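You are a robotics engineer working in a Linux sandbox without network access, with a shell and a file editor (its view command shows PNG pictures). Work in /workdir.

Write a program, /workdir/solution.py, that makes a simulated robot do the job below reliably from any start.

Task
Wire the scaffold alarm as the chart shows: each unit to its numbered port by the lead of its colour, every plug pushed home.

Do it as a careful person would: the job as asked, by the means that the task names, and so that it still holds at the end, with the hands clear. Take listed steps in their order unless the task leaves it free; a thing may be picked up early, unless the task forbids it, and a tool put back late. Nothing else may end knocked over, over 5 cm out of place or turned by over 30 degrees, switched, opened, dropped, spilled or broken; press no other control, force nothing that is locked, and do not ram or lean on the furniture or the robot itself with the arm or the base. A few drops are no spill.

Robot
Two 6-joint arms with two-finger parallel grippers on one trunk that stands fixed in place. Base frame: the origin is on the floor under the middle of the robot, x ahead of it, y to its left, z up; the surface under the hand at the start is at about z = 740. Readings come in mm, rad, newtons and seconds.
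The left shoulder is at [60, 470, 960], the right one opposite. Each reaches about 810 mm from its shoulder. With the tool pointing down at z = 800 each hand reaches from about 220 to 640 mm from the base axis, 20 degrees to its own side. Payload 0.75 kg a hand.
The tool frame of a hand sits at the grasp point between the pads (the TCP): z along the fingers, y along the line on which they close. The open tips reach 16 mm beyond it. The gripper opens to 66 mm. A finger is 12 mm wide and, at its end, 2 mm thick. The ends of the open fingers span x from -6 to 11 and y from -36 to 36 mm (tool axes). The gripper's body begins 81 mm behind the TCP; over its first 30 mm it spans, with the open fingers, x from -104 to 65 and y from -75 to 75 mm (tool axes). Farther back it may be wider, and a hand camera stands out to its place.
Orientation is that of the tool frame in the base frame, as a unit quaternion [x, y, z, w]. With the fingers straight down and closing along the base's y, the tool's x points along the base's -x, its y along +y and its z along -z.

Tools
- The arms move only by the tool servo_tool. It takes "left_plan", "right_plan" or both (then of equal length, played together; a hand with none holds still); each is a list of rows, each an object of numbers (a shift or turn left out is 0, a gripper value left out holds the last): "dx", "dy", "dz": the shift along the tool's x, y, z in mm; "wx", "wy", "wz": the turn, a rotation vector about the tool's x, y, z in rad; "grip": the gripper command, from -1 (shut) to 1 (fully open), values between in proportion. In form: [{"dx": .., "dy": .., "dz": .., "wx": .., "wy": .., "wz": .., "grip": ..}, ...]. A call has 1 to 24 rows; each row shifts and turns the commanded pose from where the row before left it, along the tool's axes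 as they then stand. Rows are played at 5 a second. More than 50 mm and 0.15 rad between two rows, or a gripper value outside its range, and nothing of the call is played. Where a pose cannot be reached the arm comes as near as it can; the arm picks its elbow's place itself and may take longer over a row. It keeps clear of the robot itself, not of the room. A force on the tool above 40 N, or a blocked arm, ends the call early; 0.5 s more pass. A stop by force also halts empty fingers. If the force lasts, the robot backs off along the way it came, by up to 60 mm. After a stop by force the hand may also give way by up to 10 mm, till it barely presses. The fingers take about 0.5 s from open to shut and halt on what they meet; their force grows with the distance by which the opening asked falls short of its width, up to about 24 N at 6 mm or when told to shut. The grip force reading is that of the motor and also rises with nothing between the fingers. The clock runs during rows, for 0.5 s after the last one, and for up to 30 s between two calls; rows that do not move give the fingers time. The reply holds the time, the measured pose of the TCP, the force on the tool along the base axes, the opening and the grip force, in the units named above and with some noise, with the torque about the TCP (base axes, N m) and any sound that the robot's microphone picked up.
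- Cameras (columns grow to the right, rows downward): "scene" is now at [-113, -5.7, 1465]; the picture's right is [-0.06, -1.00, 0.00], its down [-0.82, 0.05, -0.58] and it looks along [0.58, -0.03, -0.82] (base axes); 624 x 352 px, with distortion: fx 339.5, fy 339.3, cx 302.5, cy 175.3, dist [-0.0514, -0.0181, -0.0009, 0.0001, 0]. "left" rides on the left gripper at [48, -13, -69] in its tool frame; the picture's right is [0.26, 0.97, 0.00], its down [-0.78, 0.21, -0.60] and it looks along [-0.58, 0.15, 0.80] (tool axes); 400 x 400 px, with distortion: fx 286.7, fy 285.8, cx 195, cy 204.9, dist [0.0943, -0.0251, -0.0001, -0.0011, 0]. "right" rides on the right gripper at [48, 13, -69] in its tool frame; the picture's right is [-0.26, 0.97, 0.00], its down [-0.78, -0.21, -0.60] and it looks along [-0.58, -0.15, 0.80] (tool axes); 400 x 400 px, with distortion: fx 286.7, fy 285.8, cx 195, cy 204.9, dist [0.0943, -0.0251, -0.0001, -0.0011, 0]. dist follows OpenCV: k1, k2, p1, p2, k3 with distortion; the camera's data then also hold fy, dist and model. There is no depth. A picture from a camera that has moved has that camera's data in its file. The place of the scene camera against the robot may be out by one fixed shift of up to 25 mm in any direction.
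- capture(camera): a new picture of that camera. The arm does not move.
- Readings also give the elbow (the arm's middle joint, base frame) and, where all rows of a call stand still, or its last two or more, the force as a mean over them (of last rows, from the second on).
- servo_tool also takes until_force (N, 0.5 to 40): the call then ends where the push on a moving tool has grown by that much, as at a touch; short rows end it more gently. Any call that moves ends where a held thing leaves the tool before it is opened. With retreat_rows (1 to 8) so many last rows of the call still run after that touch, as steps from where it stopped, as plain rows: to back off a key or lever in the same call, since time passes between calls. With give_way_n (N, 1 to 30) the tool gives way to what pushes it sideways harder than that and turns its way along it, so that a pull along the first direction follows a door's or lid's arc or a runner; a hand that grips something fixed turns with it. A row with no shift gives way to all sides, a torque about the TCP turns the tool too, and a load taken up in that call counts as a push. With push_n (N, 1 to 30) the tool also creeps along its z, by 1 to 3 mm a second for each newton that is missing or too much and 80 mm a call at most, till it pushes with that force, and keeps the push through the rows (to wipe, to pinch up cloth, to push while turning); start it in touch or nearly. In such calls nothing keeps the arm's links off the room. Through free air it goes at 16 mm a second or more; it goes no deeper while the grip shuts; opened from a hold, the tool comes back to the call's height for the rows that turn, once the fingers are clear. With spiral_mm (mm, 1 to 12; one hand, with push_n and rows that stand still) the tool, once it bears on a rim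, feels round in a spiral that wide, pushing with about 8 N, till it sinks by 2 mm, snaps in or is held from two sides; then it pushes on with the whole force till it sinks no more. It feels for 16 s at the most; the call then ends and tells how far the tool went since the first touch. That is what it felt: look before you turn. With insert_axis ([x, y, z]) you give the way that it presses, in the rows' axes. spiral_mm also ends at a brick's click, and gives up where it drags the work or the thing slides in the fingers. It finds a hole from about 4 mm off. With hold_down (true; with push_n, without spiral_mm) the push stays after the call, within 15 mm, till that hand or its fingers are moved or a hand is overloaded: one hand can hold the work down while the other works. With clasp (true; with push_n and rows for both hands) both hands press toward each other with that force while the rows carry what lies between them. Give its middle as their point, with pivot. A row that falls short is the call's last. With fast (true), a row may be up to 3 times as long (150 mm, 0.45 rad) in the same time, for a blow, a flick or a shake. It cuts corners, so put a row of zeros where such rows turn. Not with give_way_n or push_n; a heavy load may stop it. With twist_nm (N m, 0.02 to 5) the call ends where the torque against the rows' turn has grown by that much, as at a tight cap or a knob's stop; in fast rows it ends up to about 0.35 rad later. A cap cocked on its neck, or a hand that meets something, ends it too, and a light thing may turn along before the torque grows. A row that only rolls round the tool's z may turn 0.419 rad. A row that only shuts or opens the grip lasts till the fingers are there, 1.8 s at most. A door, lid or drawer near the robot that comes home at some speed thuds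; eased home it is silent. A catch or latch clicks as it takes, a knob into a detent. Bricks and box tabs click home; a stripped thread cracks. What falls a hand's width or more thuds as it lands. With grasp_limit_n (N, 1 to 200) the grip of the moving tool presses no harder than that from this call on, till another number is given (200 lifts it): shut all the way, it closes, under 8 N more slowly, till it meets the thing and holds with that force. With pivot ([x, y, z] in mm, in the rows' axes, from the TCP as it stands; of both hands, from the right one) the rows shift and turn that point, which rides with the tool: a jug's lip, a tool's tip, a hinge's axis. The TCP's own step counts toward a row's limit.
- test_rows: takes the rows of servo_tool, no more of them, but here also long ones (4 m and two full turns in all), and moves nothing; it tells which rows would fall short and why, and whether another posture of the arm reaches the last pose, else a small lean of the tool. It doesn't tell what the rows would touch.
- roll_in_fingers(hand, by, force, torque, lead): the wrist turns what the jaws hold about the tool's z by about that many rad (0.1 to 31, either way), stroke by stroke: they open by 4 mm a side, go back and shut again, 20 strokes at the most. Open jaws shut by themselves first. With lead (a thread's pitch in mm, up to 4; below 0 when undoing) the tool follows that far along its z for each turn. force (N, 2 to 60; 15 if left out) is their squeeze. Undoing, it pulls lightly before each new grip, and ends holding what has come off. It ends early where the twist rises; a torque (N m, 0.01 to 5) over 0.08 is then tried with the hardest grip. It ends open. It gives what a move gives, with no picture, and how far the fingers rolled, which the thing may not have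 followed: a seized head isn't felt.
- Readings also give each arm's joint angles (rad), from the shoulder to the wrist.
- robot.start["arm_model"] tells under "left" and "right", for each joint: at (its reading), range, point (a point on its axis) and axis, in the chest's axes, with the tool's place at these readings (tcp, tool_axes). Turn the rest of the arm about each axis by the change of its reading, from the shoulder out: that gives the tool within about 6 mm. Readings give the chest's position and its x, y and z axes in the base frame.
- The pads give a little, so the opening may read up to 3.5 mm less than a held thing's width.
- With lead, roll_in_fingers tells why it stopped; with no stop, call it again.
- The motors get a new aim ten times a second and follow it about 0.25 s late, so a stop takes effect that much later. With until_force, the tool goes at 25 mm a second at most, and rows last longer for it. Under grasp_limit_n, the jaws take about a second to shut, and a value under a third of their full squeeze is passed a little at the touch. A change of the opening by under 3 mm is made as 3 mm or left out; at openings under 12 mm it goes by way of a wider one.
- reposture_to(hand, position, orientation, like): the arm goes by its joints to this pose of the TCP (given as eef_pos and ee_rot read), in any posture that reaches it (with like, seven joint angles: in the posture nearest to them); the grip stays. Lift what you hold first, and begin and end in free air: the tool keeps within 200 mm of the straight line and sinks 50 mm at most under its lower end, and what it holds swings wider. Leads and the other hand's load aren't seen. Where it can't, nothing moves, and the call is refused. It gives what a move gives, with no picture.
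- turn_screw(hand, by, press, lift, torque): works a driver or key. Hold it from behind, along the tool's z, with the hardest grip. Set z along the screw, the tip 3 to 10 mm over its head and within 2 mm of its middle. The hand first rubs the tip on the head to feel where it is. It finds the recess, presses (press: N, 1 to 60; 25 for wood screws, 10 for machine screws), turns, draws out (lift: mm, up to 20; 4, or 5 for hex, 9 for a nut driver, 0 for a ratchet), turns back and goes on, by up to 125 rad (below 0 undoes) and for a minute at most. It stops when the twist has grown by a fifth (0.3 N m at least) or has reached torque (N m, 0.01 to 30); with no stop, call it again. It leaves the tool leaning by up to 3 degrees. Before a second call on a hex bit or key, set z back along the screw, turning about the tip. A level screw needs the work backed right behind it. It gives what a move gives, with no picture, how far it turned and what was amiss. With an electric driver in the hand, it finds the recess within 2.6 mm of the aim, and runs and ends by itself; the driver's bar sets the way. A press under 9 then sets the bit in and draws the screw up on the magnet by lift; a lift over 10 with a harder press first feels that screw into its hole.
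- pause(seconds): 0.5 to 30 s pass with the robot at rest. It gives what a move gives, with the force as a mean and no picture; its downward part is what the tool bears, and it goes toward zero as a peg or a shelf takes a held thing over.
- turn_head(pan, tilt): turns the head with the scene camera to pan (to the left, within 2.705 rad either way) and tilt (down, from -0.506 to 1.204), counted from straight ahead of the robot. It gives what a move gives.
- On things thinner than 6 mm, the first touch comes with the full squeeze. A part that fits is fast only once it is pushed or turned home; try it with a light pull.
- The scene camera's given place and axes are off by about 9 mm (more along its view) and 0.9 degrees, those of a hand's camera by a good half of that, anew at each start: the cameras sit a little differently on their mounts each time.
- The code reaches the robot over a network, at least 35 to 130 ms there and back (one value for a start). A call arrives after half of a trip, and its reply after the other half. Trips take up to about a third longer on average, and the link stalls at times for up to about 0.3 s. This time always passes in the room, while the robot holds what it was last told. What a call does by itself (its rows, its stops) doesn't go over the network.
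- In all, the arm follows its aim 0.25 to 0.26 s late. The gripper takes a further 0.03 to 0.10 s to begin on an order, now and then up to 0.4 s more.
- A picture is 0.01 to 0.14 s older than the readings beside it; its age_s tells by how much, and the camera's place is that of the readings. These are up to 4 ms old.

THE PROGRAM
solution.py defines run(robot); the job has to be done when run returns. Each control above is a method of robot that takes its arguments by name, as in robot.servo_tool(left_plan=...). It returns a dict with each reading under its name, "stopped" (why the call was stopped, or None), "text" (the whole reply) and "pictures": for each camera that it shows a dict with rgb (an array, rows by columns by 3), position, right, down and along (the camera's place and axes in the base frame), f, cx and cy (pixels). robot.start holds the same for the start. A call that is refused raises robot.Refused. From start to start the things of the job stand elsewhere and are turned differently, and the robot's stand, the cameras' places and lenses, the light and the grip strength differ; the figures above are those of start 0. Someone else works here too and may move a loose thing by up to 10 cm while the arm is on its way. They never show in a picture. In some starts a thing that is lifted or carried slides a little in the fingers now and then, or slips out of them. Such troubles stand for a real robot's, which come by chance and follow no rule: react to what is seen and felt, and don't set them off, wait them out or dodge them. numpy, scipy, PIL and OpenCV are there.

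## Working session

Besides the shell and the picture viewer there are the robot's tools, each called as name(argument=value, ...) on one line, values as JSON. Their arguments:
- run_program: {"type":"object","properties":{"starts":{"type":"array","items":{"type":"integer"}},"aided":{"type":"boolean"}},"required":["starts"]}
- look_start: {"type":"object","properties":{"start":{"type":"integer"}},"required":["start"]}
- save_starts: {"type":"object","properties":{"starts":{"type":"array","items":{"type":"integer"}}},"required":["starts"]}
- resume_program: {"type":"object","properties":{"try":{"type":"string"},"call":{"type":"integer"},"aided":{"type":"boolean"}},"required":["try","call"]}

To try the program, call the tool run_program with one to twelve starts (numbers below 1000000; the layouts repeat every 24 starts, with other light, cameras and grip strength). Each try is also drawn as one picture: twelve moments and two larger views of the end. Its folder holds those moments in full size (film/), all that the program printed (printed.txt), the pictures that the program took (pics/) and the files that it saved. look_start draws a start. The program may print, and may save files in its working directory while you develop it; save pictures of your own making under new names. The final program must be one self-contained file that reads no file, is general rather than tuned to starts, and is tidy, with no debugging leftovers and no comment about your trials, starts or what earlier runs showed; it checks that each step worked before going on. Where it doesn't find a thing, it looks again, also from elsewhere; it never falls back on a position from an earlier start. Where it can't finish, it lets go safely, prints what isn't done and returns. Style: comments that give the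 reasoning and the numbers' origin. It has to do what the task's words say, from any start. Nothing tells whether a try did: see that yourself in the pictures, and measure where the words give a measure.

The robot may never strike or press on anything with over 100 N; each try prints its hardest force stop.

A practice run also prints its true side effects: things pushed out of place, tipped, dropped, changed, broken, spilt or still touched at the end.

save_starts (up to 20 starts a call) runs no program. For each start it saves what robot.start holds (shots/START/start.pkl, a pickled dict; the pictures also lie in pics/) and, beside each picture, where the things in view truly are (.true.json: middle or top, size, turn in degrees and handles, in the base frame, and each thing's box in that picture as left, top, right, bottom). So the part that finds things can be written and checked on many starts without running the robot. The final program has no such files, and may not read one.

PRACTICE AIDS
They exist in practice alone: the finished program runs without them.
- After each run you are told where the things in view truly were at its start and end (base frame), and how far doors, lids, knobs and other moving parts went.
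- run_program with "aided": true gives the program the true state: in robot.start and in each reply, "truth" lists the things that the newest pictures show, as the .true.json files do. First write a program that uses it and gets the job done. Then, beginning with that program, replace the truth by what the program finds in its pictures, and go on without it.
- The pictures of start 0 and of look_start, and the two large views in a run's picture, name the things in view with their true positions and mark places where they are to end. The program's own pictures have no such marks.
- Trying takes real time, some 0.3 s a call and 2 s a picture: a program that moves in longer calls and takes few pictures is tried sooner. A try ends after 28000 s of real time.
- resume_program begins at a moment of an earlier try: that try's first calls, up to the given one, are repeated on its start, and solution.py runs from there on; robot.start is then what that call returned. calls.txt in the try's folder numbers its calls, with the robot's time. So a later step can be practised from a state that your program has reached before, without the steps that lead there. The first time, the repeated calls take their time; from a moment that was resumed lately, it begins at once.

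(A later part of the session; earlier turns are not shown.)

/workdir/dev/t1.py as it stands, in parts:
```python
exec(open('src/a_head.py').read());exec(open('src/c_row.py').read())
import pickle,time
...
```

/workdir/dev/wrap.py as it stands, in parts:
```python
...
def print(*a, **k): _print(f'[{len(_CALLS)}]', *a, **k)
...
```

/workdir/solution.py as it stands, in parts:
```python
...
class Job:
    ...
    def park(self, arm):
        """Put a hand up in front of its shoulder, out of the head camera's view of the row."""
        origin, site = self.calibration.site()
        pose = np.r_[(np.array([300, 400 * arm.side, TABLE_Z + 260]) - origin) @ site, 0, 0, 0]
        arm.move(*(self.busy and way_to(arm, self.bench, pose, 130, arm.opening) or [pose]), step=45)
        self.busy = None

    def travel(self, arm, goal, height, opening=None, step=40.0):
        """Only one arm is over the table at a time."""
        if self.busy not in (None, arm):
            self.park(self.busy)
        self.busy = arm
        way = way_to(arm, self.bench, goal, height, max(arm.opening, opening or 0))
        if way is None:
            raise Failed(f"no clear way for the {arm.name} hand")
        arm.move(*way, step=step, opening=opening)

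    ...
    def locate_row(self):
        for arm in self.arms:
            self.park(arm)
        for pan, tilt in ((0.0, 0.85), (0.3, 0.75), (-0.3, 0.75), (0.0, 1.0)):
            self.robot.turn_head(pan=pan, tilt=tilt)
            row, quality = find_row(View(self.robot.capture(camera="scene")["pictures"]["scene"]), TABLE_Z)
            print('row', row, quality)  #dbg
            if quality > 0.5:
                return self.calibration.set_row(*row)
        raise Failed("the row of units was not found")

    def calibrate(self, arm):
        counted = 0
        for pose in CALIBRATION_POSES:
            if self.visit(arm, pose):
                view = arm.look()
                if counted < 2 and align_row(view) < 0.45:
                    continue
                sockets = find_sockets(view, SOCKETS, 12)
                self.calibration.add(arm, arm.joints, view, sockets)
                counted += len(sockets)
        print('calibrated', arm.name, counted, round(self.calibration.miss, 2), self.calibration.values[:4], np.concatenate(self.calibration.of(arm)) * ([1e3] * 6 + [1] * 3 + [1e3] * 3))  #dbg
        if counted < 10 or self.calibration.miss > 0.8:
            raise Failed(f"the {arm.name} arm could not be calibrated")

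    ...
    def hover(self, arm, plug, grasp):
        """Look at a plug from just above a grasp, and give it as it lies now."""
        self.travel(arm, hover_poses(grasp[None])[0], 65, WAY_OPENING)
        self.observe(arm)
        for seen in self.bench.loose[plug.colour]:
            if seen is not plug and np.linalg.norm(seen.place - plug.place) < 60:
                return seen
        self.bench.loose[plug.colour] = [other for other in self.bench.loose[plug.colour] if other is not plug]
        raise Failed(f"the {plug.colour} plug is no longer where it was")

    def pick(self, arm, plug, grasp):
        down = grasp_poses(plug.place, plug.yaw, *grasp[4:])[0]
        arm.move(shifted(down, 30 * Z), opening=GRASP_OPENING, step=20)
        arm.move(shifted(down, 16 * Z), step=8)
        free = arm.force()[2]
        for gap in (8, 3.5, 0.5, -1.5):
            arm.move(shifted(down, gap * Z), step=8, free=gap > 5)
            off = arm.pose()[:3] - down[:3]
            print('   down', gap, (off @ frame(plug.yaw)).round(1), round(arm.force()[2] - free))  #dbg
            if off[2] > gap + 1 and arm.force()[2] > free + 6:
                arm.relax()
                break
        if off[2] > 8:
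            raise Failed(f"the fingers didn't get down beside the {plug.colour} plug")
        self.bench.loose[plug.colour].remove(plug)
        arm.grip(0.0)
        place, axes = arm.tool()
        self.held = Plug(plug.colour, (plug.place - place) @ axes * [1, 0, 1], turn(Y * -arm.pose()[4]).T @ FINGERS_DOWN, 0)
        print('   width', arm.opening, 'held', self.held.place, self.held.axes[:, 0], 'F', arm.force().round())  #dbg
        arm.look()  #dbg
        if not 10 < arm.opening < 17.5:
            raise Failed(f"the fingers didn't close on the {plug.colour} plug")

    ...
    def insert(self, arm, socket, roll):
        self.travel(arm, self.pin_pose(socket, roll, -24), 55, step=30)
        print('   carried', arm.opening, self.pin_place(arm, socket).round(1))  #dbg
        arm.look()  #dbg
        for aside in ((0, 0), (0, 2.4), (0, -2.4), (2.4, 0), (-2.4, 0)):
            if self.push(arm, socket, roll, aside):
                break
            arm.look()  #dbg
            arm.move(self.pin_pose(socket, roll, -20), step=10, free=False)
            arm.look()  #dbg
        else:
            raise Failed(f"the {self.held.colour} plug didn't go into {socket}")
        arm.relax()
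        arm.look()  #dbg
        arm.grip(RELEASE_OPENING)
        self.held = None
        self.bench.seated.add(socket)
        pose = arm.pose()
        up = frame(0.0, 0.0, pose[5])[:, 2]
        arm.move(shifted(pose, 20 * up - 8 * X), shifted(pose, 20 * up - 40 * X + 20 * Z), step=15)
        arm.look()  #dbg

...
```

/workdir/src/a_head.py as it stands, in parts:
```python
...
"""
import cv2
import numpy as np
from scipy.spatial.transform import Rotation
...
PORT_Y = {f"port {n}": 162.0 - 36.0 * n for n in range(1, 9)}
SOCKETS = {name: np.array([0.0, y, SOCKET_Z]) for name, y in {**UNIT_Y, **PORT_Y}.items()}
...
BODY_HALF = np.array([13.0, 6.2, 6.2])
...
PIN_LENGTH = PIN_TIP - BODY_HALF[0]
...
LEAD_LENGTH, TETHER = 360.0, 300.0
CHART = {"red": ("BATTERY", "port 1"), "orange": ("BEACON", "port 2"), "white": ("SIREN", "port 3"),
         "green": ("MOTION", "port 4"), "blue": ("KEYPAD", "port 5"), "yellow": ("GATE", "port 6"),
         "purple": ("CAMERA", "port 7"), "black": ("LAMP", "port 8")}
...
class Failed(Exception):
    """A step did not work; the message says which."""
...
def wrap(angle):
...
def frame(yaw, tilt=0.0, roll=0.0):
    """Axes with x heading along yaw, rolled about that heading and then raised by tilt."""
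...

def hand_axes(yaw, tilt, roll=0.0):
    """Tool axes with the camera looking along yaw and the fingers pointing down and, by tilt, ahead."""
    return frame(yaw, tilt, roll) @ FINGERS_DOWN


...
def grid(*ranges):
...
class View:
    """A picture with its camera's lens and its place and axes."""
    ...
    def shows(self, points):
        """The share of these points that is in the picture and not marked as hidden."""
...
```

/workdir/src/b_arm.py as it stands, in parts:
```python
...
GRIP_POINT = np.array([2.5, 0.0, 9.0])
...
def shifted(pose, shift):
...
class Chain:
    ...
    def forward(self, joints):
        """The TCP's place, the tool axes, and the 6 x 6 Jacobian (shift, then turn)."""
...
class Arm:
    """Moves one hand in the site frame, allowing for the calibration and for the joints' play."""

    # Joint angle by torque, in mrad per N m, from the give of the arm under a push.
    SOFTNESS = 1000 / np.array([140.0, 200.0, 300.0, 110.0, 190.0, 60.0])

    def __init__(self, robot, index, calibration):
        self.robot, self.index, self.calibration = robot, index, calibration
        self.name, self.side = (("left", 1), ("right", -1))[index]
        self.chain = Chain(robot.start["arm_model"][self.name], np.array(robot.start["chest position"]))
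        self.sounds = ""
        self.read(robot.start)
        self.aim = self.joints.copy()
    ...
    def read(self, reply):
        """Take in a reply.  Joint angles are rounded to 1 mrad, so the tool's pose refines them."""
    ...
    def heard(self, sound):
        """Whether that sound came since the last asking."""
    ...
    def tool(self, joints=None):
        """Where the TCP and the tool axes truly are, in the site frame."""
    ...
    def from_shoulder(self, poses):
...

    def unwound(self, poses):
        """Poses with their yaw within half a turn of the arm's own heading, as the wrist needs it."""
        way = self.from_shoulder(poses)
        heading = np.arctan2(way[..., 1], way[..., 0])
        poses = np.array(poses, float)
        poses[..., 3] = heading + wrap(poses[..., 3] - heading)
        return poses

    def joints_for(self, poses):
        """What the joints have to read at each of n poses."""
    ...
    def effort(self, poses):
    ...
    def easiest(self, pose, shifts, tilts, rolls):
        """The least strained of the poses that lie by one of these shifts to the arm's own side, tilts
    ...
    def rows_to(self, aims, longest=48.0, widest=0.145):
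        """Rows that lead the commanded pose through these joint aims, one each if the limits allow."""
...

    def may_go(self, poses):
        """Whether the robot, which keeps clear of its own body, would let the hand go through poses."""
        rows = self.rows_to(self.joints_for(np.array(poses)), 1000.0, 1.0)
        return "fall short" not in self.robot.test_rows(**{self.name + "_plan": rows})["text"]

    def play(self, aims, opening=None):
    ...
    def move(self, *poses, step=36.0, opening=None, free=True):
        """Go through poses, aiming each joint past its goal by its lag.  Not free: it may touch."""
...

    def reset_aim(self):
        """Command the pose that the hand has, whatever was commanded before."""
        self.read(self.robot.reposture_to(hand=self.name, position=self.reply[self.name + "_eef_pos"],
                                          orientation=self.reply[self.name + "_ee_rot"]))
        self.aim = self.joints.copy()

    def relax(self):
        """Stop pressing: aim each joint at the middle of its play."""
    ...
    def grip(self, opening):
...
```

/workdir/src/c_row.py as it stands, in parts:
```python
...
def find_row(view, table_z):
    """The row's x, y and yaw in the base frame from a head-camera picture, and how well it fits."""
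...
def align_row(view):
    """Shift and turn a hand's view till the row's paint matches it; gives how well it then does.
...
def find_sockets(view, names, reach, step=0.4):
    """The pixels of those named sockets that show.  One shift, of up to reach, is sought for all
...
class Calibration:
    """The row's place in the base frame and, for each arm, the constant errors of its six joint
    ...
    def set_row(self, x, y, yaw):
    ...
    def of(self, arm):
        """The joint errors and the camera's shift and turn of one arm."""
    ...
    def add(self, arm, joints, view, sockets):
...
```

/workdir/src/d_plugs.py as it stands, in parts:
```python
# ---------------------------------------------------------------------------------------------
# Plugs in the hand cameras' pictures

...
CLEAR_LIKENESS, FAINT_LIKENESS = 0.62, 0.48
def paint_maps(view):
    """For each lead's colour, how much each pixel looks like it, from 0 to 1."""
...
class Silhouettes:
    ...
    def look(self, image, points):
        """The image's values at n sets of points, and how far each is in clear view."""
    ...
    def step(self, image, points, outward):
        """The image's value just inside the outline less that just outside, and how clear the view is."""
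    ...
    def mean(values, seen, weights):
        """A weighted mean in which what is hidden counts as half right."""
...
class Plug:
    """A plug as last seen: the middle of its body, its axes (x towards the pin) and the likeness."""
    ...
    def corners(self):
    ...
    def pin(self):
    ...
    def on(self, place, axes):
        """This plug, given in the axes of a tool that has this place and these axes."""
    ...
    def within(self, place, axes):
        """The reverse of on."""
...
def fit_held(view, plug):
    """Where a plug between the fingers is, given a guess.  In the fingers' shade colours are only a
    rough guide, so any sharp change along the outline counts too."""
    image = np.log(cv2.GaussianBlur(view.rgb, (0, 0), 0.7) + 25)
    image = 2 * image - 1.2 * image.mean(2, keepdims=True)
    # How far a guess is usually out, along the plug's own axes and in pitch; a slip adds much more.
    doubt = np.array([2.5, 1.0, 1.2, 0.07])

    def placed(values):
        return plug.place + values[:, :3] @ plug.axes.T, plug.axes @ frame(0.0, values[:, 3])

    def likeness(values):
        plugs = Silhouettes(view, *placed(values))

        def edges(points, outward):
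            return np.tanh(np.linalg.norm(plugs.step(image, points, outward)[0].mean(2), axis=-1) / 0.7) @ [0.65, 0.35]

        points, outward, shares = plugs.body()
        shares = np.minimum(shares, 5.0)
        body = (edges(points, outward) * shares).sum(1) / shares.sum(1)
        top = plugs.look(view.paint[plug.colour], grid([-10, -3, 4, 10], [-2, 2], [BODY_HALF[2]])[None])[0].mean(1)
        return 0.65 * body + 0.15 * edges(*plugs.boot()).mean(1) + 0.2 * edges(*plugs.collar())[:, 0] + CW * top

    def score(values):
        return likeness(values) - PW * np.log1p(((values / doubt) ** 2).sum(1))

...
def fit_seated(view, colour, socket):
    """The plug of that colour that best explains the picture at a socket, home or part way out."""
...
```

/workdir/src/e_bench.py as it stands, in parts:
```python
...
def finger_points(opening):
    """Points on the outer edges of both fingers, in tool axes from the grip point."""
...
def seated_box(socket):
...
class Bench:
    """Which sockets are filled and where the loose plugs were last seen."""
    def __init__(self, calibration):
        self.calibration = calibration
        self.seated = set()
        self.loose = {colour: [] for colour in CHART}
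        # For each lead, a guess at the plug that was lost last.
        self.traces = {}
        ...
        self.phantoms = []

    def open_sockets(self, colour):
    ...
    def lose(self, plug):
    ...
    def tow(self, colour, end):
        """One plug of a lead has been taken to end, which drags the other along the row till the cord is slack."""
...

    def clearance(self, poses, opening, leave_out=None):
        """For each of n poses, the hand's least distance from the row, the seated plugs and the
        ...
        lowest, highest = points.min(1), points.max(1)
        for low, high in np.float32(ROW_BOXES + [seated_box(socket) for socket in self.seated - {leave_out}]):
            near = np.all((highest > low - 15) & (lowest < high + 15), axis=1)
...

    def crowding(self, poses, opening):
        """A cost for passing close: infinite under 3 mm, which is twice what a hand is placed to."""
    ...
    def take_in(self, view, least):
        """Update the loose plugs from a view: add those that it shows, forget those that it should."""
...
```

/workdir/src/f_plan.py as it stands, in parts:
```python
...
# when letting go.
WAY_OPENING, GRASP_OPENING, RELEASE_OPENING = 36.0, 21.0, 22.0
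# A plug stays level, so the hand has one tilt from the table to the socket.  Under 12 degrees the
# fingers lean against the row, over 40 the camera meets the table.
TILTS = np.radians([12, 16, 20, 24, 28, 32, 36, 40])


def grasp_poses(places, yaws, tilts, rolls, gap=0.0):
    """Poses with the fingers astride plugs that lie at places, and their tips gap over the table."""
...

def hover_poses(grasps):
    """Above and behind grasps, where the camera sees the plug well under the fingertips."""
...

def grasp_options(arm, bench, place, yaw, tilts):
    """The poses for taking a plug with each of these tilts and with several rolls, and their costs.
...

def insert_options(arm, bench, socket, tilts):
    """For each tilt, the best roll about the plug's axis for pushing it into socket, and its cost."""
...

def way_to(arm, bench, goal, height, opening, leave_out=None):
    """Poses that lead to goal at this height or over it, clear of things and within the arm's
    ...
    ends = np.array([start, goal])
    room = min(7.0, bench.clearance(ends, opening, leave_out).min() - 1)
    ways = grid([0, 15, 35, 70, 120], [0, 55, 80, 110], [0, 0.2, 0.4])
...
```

```bash
cd /workdir && python3 - <<'E'
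s=open('src/d_plugs.py').read()
s=s.replace('''        top = plugs.look(view.paint[plug.colour], grid([-10, -3, 4, 10], [-2, 2], [BODY_HALF[2]])[None])[0].mean(1)
''','').replace(" + CW * top","").replace("PW * np.log1p","0.05 * np.log1p")
s=s.replace('''In the fingers' shade colours are only a
    rough guide, so any sharp change along the outline counts too."""''','''In the fingers' shade colours mislead,
    so any sharp change along the outline counts."""''')
open('src/d_plugs.py','w').write(s)

s=open('src/b_arm.py').read()
s=s.replace('''    def may_go(self, poses):
        """Whether the robot, which keeps clear of its own body, would let the hand go through poses."""
        rows = self.rows_to(self.joints_for(np.array(poses)), 1000.0, 1.0)
''','''    def may_go(self, pose):
        """Whether the robot, which keeps clear of its own body, would let the hand go to a pose nearby."""
        rows = self.rows_to(self.joints_for(pose[None]), 1000.0, 1.0)
''')
s=s.replace('''    def reset_aim(self):''','''    def press(self, pose, lag, point, force):
        """Go to pose, pushing with this force at a point of the tool.  Each joint is aimed past its
        place by what the force bends it, for a soft arm merely sent ahead would push aslant."""
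        joints = self.joints_for(pose[None])[0]
        _, axes, jacobian = self.chain.forward(joints + self.calibration.of(self)[0])
        force = self.calibration.site()[1] @ force
        torques = np.r_[force, np.cross(axes @ point, force)] @ jacobian / 1000
        self.play([joints - lag + torques / self.STIFFNESS])

    def reset_aim(self):''')
s=s.replace('''    # Joint angle by torque, in mrad per N m, from the give of the arm under a push.
    SOFTNESS = 1000 / np.array([140.0, 200.0, 300.0, 110.0, 190.0, 60.0])''','''    # Of each joint, in N m per rad, from the give of the arm under a push.
    STIFFNESS = np.array([140.0, 200.0, 300.0, 110.0, 190.0, 60.0])''')
open('src/b_arm.py','w').write(s)

s=open('src/f_plan.py').read()
s=s.replace("WAY_OPENING, GRASP_OPENING, RELEASE_OPENING = 36.0, 21.0, 22.0","WAY_OPENING, GRASP_OPENING, RELEASE_OPENING = 36.0, 21.0, 20.0")
a=s.index('def grasp_poses(');b=s.index('def hover_poses(')
s=s[:a]+'''ROLLS = np.radians([0, -8, 8, -16, 16, -24, 24, -32, 32, -40, 40])


def grasp_poses(places, yaws, tilts, rolls):
    """Poses with the fingers astride plugs at places, and their tips as low as what these rest on:
    the table, or for a plug that hangs in a socket its own underside."""
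    angles = np.column_stack(np.broadcast_arrays(yaws, tilts, rolls))
    tips = finger_points(GRASP_OPENING)[:6] @ hand_axes(*angles.T).transpose(0, 2, 1)
    up = frame(angles[:, 0], 0.0, angles[:, 2])[:, :, 2]
    height = np.where(places[..., 2] < 20, places[..., 2], BODY_HALF[2])
    return np.column_stack([places - up * ((tips[..., 2].min(1) + height) / up[:, 2])[:, None], angles])


'''+s[b:]
s=s.replace("TILTS = np.radians([12, 16, 20, 24, 28, 32, 36, 40])\n\n\nROLLS","TILTS = np.radians([12, 16, 20, 24, 28, 32, 36, 40])\nROLLS")
a=s.index('def grasp_options(');b=s.index('def insert_options(')
s=s[:a]+'''def grasp_costs(arm, bench, poses, socket=None):
    """What speaks against each of these poses for taking a plug, out of socket if it hangs there.
    A rolled hand gets past the row or the robot's plate but holds the plug less deeply."""
    costs = arm.effort(poses) + 0.3 * arm.effort(hover_poses(poses)) + (poses[:, 5] / 0.3) ** 2 + ((poses[:, 4] - 0.38) / 0.6) ** 2
    able = np.isfinite(costs)
    costs[able] += bench.crowding(poses[able], GRASP_OPENING)
    return costs


'''.replace(', socket=None','').replace(', out of socket if it hangs there','')+s[b:]
a=s.index('def way_to(')
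s=s[:a]+'''def socket_cost(arms, bench, socket):
    """How hard a socket is for the arm that it suits best; 4 stands for out of reach."""
    return min(4.0, *(insert_options(arm, bench, socket, TILTS[::2])[1].min() for arm in arms))


def hindrance(arms, bench, socket):
    """How much harder a plug in this socket would make the open ones beside it."""
    beside = [other for other in PORT_Y.keys() - bench.seated if 0 < abs(PORT_Y[other] - SOCKETS[socket][1]) < 40]
    before = sum(socket_cost(arms, bench, other) for other in beside)
    bench.seated.add(socket)
    after = sum(socket_cost(arms, bench, other) for other in beside)
    bench.seated.remove(socket)
    return after - before


def resting_spots(arms, bench, plug, socket):
    """Places and yaws in which to lay a plug down on its way to socket, and the cost of each: that
    of going on from there, and of how far its cord has to be dragged and bent."""
    x, y, yaws = grid([-85, -125, -165], SOCKETS[socket][1] + np.arange(-240, 241, 40), np.radians(np.arange(-90, 91, 30))).T
    places = np.column_stack([x, y, np.full(len(x), BODY_HALF[2])])
    costs = np.full(len(x), np.inf)
    for arm in arms:
        for tilt, cost in zip(TILTS, insert_options(arm, bench, socket, TILTS)[1]):
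            if np.isfinite(cost):
                costs = np.minimum(costs, cost + grasp_costs(arm, bench, grasp_poses(places, yaws, tilt, 0.0)))
    # Nearer the row, the cords of finished leads lie thicker.
    costs += np.linalg.norm(places - plug.place, axis=1) / 300 + np.abs(wrap(yaws - plug.yaw)) / 4 + x / 250 + 1
    for other in sum(bench.loose.values(), []):
        if other is not plug:
            costs[np.linalg.norm(places - other.place, axis=1) < 55] += 2
    for end in bench.seated.intersection(CHART[plug.colour]):
        costs[np.linalg.norm(places - SOCKETS[end], axis=1) > TETHER - 20] = np.inf
    return places, yaws, costs


def resting_pose(arm, bench, spots, turned, tilt):
    """The best pose, and its cost, for laying down on one of the spots a plug that this arm holds
    with this tilt, and turned by this angle against the hand."""
    places, yaws, costs = spots
    poses = grasp_poses(places, yaws + turned, tilt, 0.0)
    costs = costs + grasp_costs(arm, bench, poses)
    return poses[costs.argmin()], costs.min()


# A way to deal with a plug: which arm takes it in which pose, and where it lays it down again, if at all.
Option = namedtuple("Option", "cost arm grasp rest")


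def options_for(arms, bench, plug, socket):
    """Ways to get a plug to socket.  Laying it down in between is only thought of where there is no
    good way in one grasp; then the hand may also take it from its pin's end."""
    tilts, rolls = grid(TILTS, ROLLS).T
    options = []
    for arm in arms:
        poses = grasp_poses(plug.place, plug.yaw, tilts, rolls)
        costs = grasp_costs(arm, bench, poses) + np.repeat(insert_options(arm, bench, socket, TILTS)[1], len(ROLLS))
        options += [Option(cost, arm, pose, None) for cost, pose in zip(costs, poses) if np.isfinite(cost)]
    if all(option.cost > 3.5 for option in options):
        spots = resting_spots(arms, bench, plug, socket)
        for arm in arms:
            for turned in (0, np.pi):
                for tilt in (0.0, *TILTS[::2]):
                    poses = grasp_poses(plug.place, plug.yaw + turned, tilt, ROLLS)
                    costs = grasp_costs(arm, bench, poses)
                    if np.isfinite(costs.min()):
                        rest, more = resting_pose(arm, bench, spots, turned, tilt)
                        options += [Option(cost, arm, pose, rest) for cost, pose in zip(costs + more + 1, poses) if np.isfinite(cost)]
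    return options


'''+s[a:]
s=s.replace("def way_to(arm, bench, goal, height, opening, leave_out=None):","def way_to(arm, bench, goal, height, opening):").replace(", opening, leave_out)",", opening)")
open('src/f_plan.py','w').write(s)
s=open('src/e_bench.py').read()
s=s.replace(", leave_out=None","").replace("self.seated - {leave_out}","self.seated")
open('src/e_bench.py','w').write(s)
s=open('src/a_head.py').read()
s=s.replace('import cv2\n','from collections import namedtuple\n\nimport cv2\n')
open('src/a_head.py','w').write(s)
E
cat > src/g_job.py <<'E'


# ---------------------------------------------------------------------------------------------
# The job

TABLE_Z = 740.0

# Poses for the left hand (the right one's are mirrored).  The first looks at the units from a safe
# height; the others see sockets from many sides, which is what tells the wrist's errors apart.
CALIBRATION_POSES = [(-170, 290, 190, 0, 0.2, 0), (-120, 350, 120, -0.6, 0.35, 0), (-95, 285, 75, 0, 0.35, 0),
                     (-120, 190, 130, 0.65, 0.35, 0), (-95, 100, 70, 0, 0.45, 0), (-100, 10, 80, 0, 0.45, -0.2),
                     (-120, 170, 115, -0.8, 0.35, 0)]
# Looking along the row from 170 mm up, a picture shows the table's whole depth and 200 mm of its length.
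SWEEP_POSES = [(-140, y, 170, -np.pi / 2, 0, 0) for y in (130, 280, 430, 590)]

# A socket's funnel catches a pin 1.7 mm off.  After a miss these offsets in y and z are tried; the
# camera tells the pin's height less well than its place to the side.
PECKS = [(0, 0), (0, 2), (0, -2), (2, 0), (-2, 0), (0, 0), (0, 4.2), (0, -4.2)]
# The pin's depth and the force, step by step.  It slides in freely for 3 mm and snaps at 5 to 25 N;
# the last steps also overcome the joints' friction.
PUSHES = [(2, 0), (4, 3), (5, 7), (6, 12), (7, 18), (8, 24), (9, 30), (9, 38), (9, 46)]
# How often a lead may go wrong before it is left.
MOST_FAILURES = 8


class Job:
    def __init__(self, robot):
        self.robot = robot
        self.calibration = Calibration(TABLE_Z)
        self.bench = Bench(self.calibration)
        self.arms = [Arm(robot, index, self.calibration) for index in (0, 1)]
        # The arm that is over the table, and the plug that it holds, in tool axes.
        self.busy = None
        self.held = None
        self.failures = dict.fromkeys(SOCKETS, 0)

    # -- getting about

    def park(self, arm):
        """Put a hand up in front of its shoulder, out of the head camera's view of the row."""
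        origin, site = self.calibration.site()
        pose = np.r_[(np.array([300, 400 * arm.side, TABLE_Z + 260]) - origin) @ site, 0, 0, 0]
        way = way_to(arm, self.bench, pose, 130, arm.opening) if arm is self.busy else [pose]
        arm.move(*(way or [shifted(arm.pose(), 100 * Z), pose]), step=45)
        self.busy = None

    def travel(self, arm, goal, height, opening=None, step=40.0):
        """Only one arm is over the table at a time."""
        if self.busy not in (None, arm):
            self.park(self.busy)
        self.busy = arm
        way = way_to(arm, self.bench, goal, height, max(arm.opening, opening or 0))
        if way is None:
            raise Failed(f"no clear way for the {arm.name} hand")
        arm.move(*way, step=step, opening=opening)

    def visit(self, arm, pose):
        """Take the open hand to about this pose for a look; False if it can't go there."""
        pose = arm.easiest(pose, np.arange(0, 150, 20), np.arange(-0.3, 0.31, 0.1), np.arange(0, 0.5, 0.1))
        if pose is None or self.bench.clearance(pose[None], 66.0)[0] < 8:
            return False
        try:
            self.travel(arm, pose, 70, 66.0)
        except Failed as failure:
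            print("Another view is needed:", failure)
            return False
        return True

    # -- looking

    def locate_row(self):
        for arm in self.arms:
            self.park(arm)
        for pan, tilt in ((0.0, 0.85), (0.3, 0.75), (-0.3, 0.75), (0.0, 1.0)):
            self.robot.turn_head(pan=pan, tilt=tilt)
            row, quality = find_row(View(self.robot.capture(camera="scene")["pictures"]["scene"]), TABLE_Z)
            print('row', row, quality)  #dbg
            if quality > 0.5:
                return self.calibration.set_row(*row)
        raise Failed("the row of units was not found")

    def calibrate(self, arm):
        counted = 0
        for pose in CALIBRATION_POSES:
            if self.visit(arm, arm.mirrored(pose)):
                view = arm.look()
                if counted < 2 and align_row(view) < 0.45:
                    continue
                sockets = find_sockets(view, SOCKETS, 12)
                self.calibration.add(arm, arm.joints, view, sockets)
                counted += len(sockets)
        print('calibrated', arm.name, counted, round(self.calibration.miss, 2), self.calibration.values[:4], np.concatenate(self.calibration.of(arm)) * ([1e3] * 6 + [1] * 3 + [1e3] * 3))  #dbg
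        if counted < 10 or self.calibration.miss > 0.8:
            raise Failed(f"the {arm.name} arm could not be calibrated")

    def observe(self, arm, least=CLEAR_LIKENESS):
        view = arm.look()
        view.paint = paint_maps(view)
        self.bench.take_in(view, least)
        return view

    def survey(self, spot, yaw, least=CLEAR_LIKENESS):
        """A view along yaw with spot between the open fingers, from the nearer hand that can give one."""
        pose = np.r_[spot[:2] - 90 * frame(yaw)[:2, 0], 140, yaw, 0, 0]
        for arm in sorted(self.arms, key=lambda arm: np.linalg.norm(arm.from_shoulder(pose)) - 150 * (arm is self.busy)):
            if self.visit(arm, pose):
                return self.observe(arm, least)
        return None

    def search(self, colour):
        """Look for a lead's missing plugs: where one should be, then from other sides and farther
        off, and at last all over again for anything that is faintly like one."""
        trace = self.bench.trace(colour)
        spots = [trace.place, *grid([-60, -180], np.arange(-540, 541, 180), [0])]
        for end in self.bench.seated.intersection(CHART[colour]):
            spots = [spot for spot in spots if np.linalg.norm(spot - SOCKETS[end]) < LEAD_LENGTH + 90]
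        yaws = sorted((-np.pi / 2, 0.0, np.pi / 2), key=lambda yaw: abs(wrap(yaw - trace.yaw)))
        views = sorted(((spot, yaw) for spot in spots for yaw in yaws),
                       key=lambda view: np.linalg.norm(view[0] - trace.place) + 150 * yaws.index(view[1]))
        for least, count in ((CLEAR_LIKENESS, 14), (FAINT_LIKENESS, 3), (CLEAR_LIKENESS - 0.07, len(views))):
            for spot, yaw in views[:count]:
                if not self.bench.missing(colour):
                    return
                self.survey(spot, yaw, least)
                print('   search', colour, spot[:2].round(), round(yaw, 1), least, [(p.place[:2].round().tolist(), round(np.degrees(p.yaw)), round(float(p.likeness), 2)) for p in self.bench.loose[colour]])  #dbg
        # What the fingers once missed may have been a plug after all.
        self.bench.phantoms = []

    def inspect(self):
        """Look at every filled socket, and take those for open whose plugs are not seen to be home."""
        bench = self.bench
        colours = {socket: colour for colour, sockets in CHART.items() for socket in sockets}
        unsure = {socket: [] for socket in bench.seated}
        for socket in sorted(unsure, key=lambda socket: -self.busy.side * SOCKETS[socket][1]):
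            # Seen along the row, a gap at the face lies across the picture.
            inward = -np.copysign(np.pi / 2, SOCKETS[socket][1] + self.calibration.values[1])
            for shift, yaw in ((0.6, inward), (0.0, inward / 2), (0.0, 0.0)):
                view = socket in unsure and self.survey(SOCKETS[socket] - 55 * X, yaw)
                for other in list(unsure) if view else []:
                    if view.shows(corners(seated_box(other))) > 0.7 and np.linalg.norm(view.place - SOCKETS[other]) < 350:
                        plug = fit_seated(view, colours[other], other)
                        gap = -plug.place[0] - BODY_HALF[0]
                        print('   inspect', other, round(float(plug.likeness), 2), round(gap, 1))  #dbg
                        unsure[other].append(plug)
                        # A pin that hasn't snapped in stands out by 3 mm or more.
                        if plug.likeness > FAINT_LIKENESS and gap < 2:
                            del unsure[other]
        for socket, plugs in unsure.items():
            if plugs:
                print(f"The plug in {socket} is not home.")
                bench.seated.remove(socket)
                plug = max(plugs, key=lambda plug: plug.likeness)
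                bench.lose(plug)
                if plug.likeness > FAINT_LIKENESS:
                    bench.loose[plug.colour].append(plug)

    # -- handling

    def options(self, plug, socket):
        """The ways to deal with a plug, the best first.  After failures the order is shaken up, so
        that the same thing isn't tried again."""
        options = options_for(self.arms, self.bench, plug, socket)
        shake = np.random.default_rng(self.failures[socket]).random(len(options)) * min(self.failures[socket], 3) * 0.4
        options = [option._replace(cost=option.cost + more + 0.15 * (option.arm is not self.busy)) for option, more in zip(options, shake)]
        return sorted(options, key=lambda option: option.cost)

    def approach(self, plug, socket):
        """Go over a plug and look at it from close by, till the best way to take it begins where
        the hand is.  Gives the plug as it lies now, and that way."""
        looked = None
        for _ in range(4):
            for option in self.options(plug, socket)[:25]:
                hover = option.arm.unwound(hover_poses(option.grasp[None])[0])
                change = hover - option.arm.pose()
                if looked is not option.arm or np.linalg.norm(change[:3]) > 25 or abs(change[3]) > 0.45:
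                    break
                if option.arm.may_go(option.grasp):
                    return plug, option
                print('   may not', np.degrees(option.grasp[4:]).round())  #dbg
            else:
                raise Failed(f"the {plug.colour} plug can't be taken where it lies")
            print('PLUG', plug.colour, socket, plug.place.round(), round(np.degrees(plug.yaw)), round(float(plug.likeness), 2), option.arm.name, 'cost', round(option.cost, 2), 'yaw, tilt, roll', np.degrees(option.grasp[3:]).round(), 'rest', option.rest)  #dbg
            self.travel(option.arm, hover, 65, WAY_OPENING)
            looked = option.arm
            self.observe(looked)
            if plug.place[2] < 20:
                near = [seen for seen in self.bench.loose[plug.colour] if np.linalg.norm(seen.place - plug.place) < 60]
                if not near:
                    raise Failed(f"the {plug.colour} plug is no longer where it was")
                plug = min(near, key=lambda seen: np.linalg.norm(seen.place - plug.place))
            print('   seen', plug.place.round(1), round(np.degrees(plug.yaw)), round(float(plug.likeness), 2), plug.axes[2].round(2))  #dbg
        raise Failed(f"the {plug.colour} plug doesn't show clearly")

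    def descend(self, arm, down, on_table):
        """Lower the fingers round a plug, to a light touch if it lies on the table.  Gives the height
        at which the readings then put their tips."""
        arm.move(shifted(down, 30 * Z), opening=GRASP_OPENING, step=20)
        for height in (17, 21, 17, 21, 17):
            arm.move(shifted(down, height * Z), step=8)
            off = (arm.pose() - down)[:3] @ frame(down[3])
            print('   above', height, off.round(1))  #dbg
            if height == 17 and np.all(np.abs(off[:2]) < [4, 2.5]):
                break
        free = arm.force()[2]
        for gap in (8, 3, -1, -4) if on_table else (8, 3, 0):
            arm.move(shifted(down, gap * Z), step=8, free=gap > 5)
            height, load = arm.pose()[2] - down[2], arm.force()[2] - free
            print('   down', gap, ((arm.pose() - down)[:3] @ frame(down[3])).round(1), round(load))  #dbg
            if gap < 5 and height > gap + 1.5 and load > 3.5:
                break
        # Fingers that rub hard on the table jam as they close.
        if load > 8:
            arm.relax()
        return height

    def pick(self, arm, plug, grasp, attempt):
        """Take a plug a little behind its middle, which keeps the fingers off the face; after a
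        failure somewhere else, as a cord or a neighbour may be in the way."""
        on_table = plug.place[2] < 20
        down = shifted(grasp, frame(plug.yaw)[:, 0] * (-2, -6, 2)[attempt % 3])
        height = self.descend(arm, down, on_table)
        # On a cord the tips stop at 4 mm, on a plug at 12.
        if height > 7.5:
            raise Failed(f"the fingers didn't get down beside the {plug.colour} plug")
        self.bench.lose(plug)
        arm.grip(0.0)
        # Where the tips touch the table, the height that is read for them is the readings' error.
        error = height if on_table and abs(height) < 3 else 0.0
        if arm.opening > HELD_WIDTHS[1]:
            # A cord beside the plug is caught too: close again above it.
            print('   width', arm.opening)  #dbg
            arm.grip(GRASP_OPENING)
            arm.move(shifted(down, 12 * Z), step=8, free=False)
            arm.move(shifted(down, (5 + error) * Z), step=8, free=False)
            arm.grip(0.0)
        print('   width', arm.opening, 'F', arm.force().round())  #dbg
        if not HELD_WIDTHS[0] < arm.opening < HELD_WIDTHS[1]:
            if arm.opening < 8:
                self.bench.phantoms.append(plug)
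            raise Failed(f"the fingers didn't close on the {plug.colour} plug")
        # Closing has centred the plug between the fingers and squared it up with them.
        turned = np.pi * (np.cos(plug.yaw - grasp[3]) < 0)
        place = Plug(plug.colour, plug.place + error * Z, plug.axes).within(*arm.tool()).place * [1, 0, 1]
        self.held = Plug(plug.colour, place, hand_axes(0.0, arm.pose()[4]).T @ frame(turned))

    def check_held(self, arm):
        if arm.opening < HELD_WIDTHS[0]:
            raise Failed(f"the {self.held.colour} plug has slipped out")

    def pin_pose(self, socket, angles, depth, aside=(0, 0)):
        """The pose with this tilt and roll that puts the held plug's pin that deep in socket."""
        axes = hand_axes(0.0, *angles)
        return np.r_[SOCKETS[socket] + np.r_[depth, aside] - axes @ (self.held.pin() - GRIP_POINT), 0.0, angles]

    def pin_place(self, arm, socket):
        return self.held.on(*arm.tool()).pin() - SOCKETS[socket]

    def pin_angles(self, arm, socket):
        """The tilt and roll for pushing the held plug into socket: level, or nearly so."""
        along = self.held.axes[:, 0]
        slants = np.radians([0, -2, 2, -4, 4, -7, 7])
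        tilts = np.arctan2(along[2], -along[0]) + slants
        rolls, costs = insert_options(arm, self.bench, socket, tilts)
        costs += (slants / 0.04) ** 2
        behind, _, above = (GRIP_POINT - self.held.place) @ self.held.axes * [-1, 1, 1]
        if not (np.isfinite(costs.min()) and -5 < behind < 14 and above < 10):
            raise Failed(f"the {self.held.colour} plug sits badly in the fingers")
        return tilts[costs.argmin()], rolls[costs.argmin()]

    def push(self, arm, socket, angles, aside):
        """Lead the pin to the socket and push it along its axis till it snaps.  Gives "home", "missed"
        or "jammed"."""
        # Coming on in even steps keeps each joint on one side of its play.
        for _ in range(3):
            for depth in (-12, -6, -2):
                arm.move(self.pin_pose(socket, angles, depth, aside), step=8, free=depth < -3)
            print('   near', aside, self.pin_place(arm, socket).round(1))  #dbg
            if np.linalg.norm(self.pin_place(arm, socket)[1:] - aside) < 1.7:
                break
        lag = arm.joints_for(self.pin_pose(socket, angles, -2, aside)[None])[0] - arm.aim
        free = arm.force()  #dbg

        def press(depth, force):
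            try:
                arm.press(self.pin_pose(socket, angles, depth, aside), lag, self.held.place, force * X)
            except Failed:
                # With the joints' friction in the reading, a firm push may end at the robot's 40 N.
                self.check_held(arm)
            print('   push', depth, force, self.pin_place(arm, socket).round(1), (arm.force() - free).round(), arm.sounds, (arm.reply["stopped"] or "")[:70])  #dbg
            return self.pin_place(arm, socket)[0]

        arm.heard("snap")
        depths = []
        for depth, force in PUSHES:
            depths.append(press(depth, force))
            if arm.heard("snap"):
                press(PIN_LENGTH, min(force, 15))
                return "home"
            # In the hole the first three steps gain 2 mm or more, on the face next to nothing.
            if len(depths) == 3 and depths[2] - depths[0] < 1.3:
                return "missed"
        return "jammed"

    def insert(self, arm, socket):
        self.travel(arm, self.pin_pose(socket, self.pin_angles(arm, socket), -24), 55, step=30)
        pecks, jams = list(PECKS), 0
        while pecks and jams < 3:
            self.check_held(arm)
            guess = self.held  #dbg
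            self.held = fit_held(arm.look(0.0), self.held.on(*arm.tool())).within(*arm.tool())
            print('   held', arm.opening, 'pin', ((self.held.pin() - guess.pin()) @ guess.axes).round(1), 'pitch', round(np.degrees(np.arcsin(self.held.axes[:, 0] @ guess.axes[:, 2]))), round(float(self.held.likeness), 2), 'grip', ((GRIP_POINT - self.held.place) @ self.held.axes).round(1)); note(self.held, guess, socket)  #dbg
            angles = self.pin_angles(arm, socket)
            outcome = self.push(arm, socket, angles, pecks[0])
            print('   ' + outcome, np.degrees(angles).round())  #dbg
            arm.relax()
            if outcome == "home":
                self.bench.seated.add(socket)
                return self.release(arm, -X)
            if outcome == "jammed":
                jams += 1
            if outcome == "missed" or jams == 2:
                pecks.pop(0)
            arm.move(self.pin_pose(socket, angles, -8), self.pin_pose(socket, angles, -22), step=8, free=False)
        raise Failed(f"the {self.held.colour} plug didn't go into {socket}")

    def release(self, arm, away):
        """Open, and draw the fingers out along their own plane before leaving in the given direction."""
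        arm.grip(RELEASE_OPENING)
        self.held = None
        pose = arm.pose()
        up = frame(pose[3], 0.0, pose[5])[:, 2]
        arm.move(shifted(pose, 20 * up + 8 * away), shifted(pose, 20 * up + 40 * away + 20 * Z), step=15)

    def put_down(self, arm, rest):
        axes = hand_axes(*rest[3:])
        lowest = min((self.held.corners() - GRIP_POINT) @ axes[2])
        rest = np.r_[rest[:2], max(rest[2], -lowest) + 1, rest[3:]]
        self.travel(arm, shifted(rest, 14 * Z), 45, step=25)
        arm.move(rest, step=8, free=False)
        self.bench.lose(self.held.on(*arm.tool()))
        print('   put down', self.bench.traces[self.held.colour].place.round())  #dbg
        self.release(arm, 0 * X)

    def let_go(self, socket):
        """After a failure: lay down what is held, open the hand and lift it clear."""
        arm = self.busy
        if self.held:
            plug = self.held.on(*arm.tool())
            self.bench.lose(plug)
            if arm.opening > HELD_WIDTHS[0]:
                pose = arm.pose()
                turned = np.pi * (self.held.axes[0, 0] > 0)
                rest, cost = resting_pose(arm, self.bench, resting_spots(self.arms, self.bench, plug, socket),
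                                          turned, np.arcsin(self.held.axes[2, 0] * np.cos(turned)))
                try:
                    return self.put_down(arm, rest if np.isfinite(cost) else np.r_[min(pose[0], -85), pose[1], 7, pose[3:5], 0])
                except Failed as failure:
                    print("Letting go where the hand is:", failure)
        if arm is not None:
            self.release(arm, -X * (arm.pose()[0] > -60))

    # -- the order of work

    def lead_failures(self, colour):
        return sum(self.failures[socket] for socket in CHART[colour])

    def next_lead(self):
        """A lead's second end follows its first.  Else the lead nearest the row goes first, so that
        none is dragged over another, unless its port would bar the way to the next one."""
        def cost(colour):
            sockets = self.bench.open_sockets(colour)
            nearness = np.mean([plug.place[0] for plug in self.bench.loose[colour] or [self.bench.trace(colour)]])
            barring = sum(hindrance(self.arms, self.bench, socket) for socket in sockets if socket in PORT_Y)
            return 500 * len(sockets) - nearness + 150 * barring + 200 * max(self.lead_failures(colour) - 1, 0)

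        leads = [colour for colour in CHART if self.bench.open_sockets(colour) and self.lead_failures(colour) < MOST_FAILURES]
        return min(leads, key=cost) if leads else None

    def next_end(self, colour):
        """The easier of a lead's loose plugs, and its socket: left plug to left socket, right to right."""
        plugs = sorted(self.bench.loose[colour], key=lambda plug: plug.place[1])
        sockets = sorted(self.bench.open_sockets(colour), key=lambda socket: SOCKETS[socket][1])
        if len(plugs) == 1:
            sockets.sort(key=lambda socket: np.linalg.norm(SOCKETS[socket] - plugs[0].place))
        return min(zip(plugs, sockets), key=lambda end: self.failures[end[1]]
                   + min([option.cost for option in self.options(*end)], default=50))

    def connect(self, colour):
        """Bring one plug of this lead a step on: into its socket, or to where it can be taken there from."""
        socket = self.bench.open_sockets(colour)[0]
        try:
            self.search(colour)
            if not self.bench.loose[colour]:
                self.failures[socket] += 2
                raise Failed(f"no {colour} plug is to be seen")
            plug, socket = self.next_end(colour)
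            plug, option = self.approach(plug, socket)
            self.pick(option.arm, plug, option.grasp, self.failures[socket])
            if option.rest is None:
                self.bench.tow(colour, SOCKETS[socket] - 36 * X)
                self.insert(option.arm, socket)
            else:
                # This counts as well, so that a plug isn't passed to and fro for ever.
                self.failures[socket] += 1
                self.bench.tow(colour, option.rest)
                self.put_down(option.arm, option.rest)
        except Failed as failure:
            print("Trying again:", failure)
            self.failures[socket] += 1
            self.let_go(socket)

    def prepare(self):
        self.locate_row()
        for arm in self.arms if self.calibration.values[1] > 0 else self.arms[::-1]:
            self.calibrate(arm)
            for pose in SWEEP_POSES:
                if self.visit(arm, arm.mirrored(pose)):
                    self.observe(arm)
        print('swept', {c: [(p.place[:2].round().tolist(), round(np.degrees(p.yaw)), round(float(p.likeness), 2)) for p in ps] for c, ps in self.bench.loose.items()})  #dbg
        for colour in CHART:
            if not self.bench.loose[colour]:
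                self.search(colour)

    def wire(self):
        """Plug in all leads, then look them over, and mend what a tug on a cord has undone."""
        for _ in range(4):
            while colour := self.next_lead():
                self.connect(colour)
            self.inspect()
            if not self.next_lead():
                break


def run(robot):
    job = Job(robot)
    try:
        job.prepare()
        job.wire()
    except (Failed, robot.Refused) as failure:
        print("Giving up:", failure)
    try:
        if job.held:
            job.let_go(CHART[job.held.colour][0])
        if job.busy:
            job.park(job.busy)
    except (Failed, robot.Refused) as failure:
        print("The hand could not be put away:", failure)
    missing = [f"{colour} into {socket}" for colour in CHART for socket in job.bench.open_sockets(colour)]
    print("Not done: " + ", ".join(missing) if missing else "All sixteen plugs are home.")
E
python3 - <<'E'
s=open('/workdir/src/b_arm.py').read()
s=s.replace('''    def unwound(self''','''    def mirrored(self, pose):
        """This hand's counterpart of a pose that is given for the left one."""
        return np.multiply(pose, [1, self.side] * 3)

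    def unwound(self''')
open('/workdir/src/b_arm.py','w').write(s)
s=open('/workdir/src/f_plan.py').read()
s=s.replace('''# A plug stays level''','''# The opening reads 12 mm on a plug's body, 8 on its boot and 16 with a cord caught beside it.
HELD_WIDTHS = 10.0, 13.8
# A plug stays level''')
open('/workdir/src/f_plan.py','w').write(s)
E
```

```text
(no output)
```

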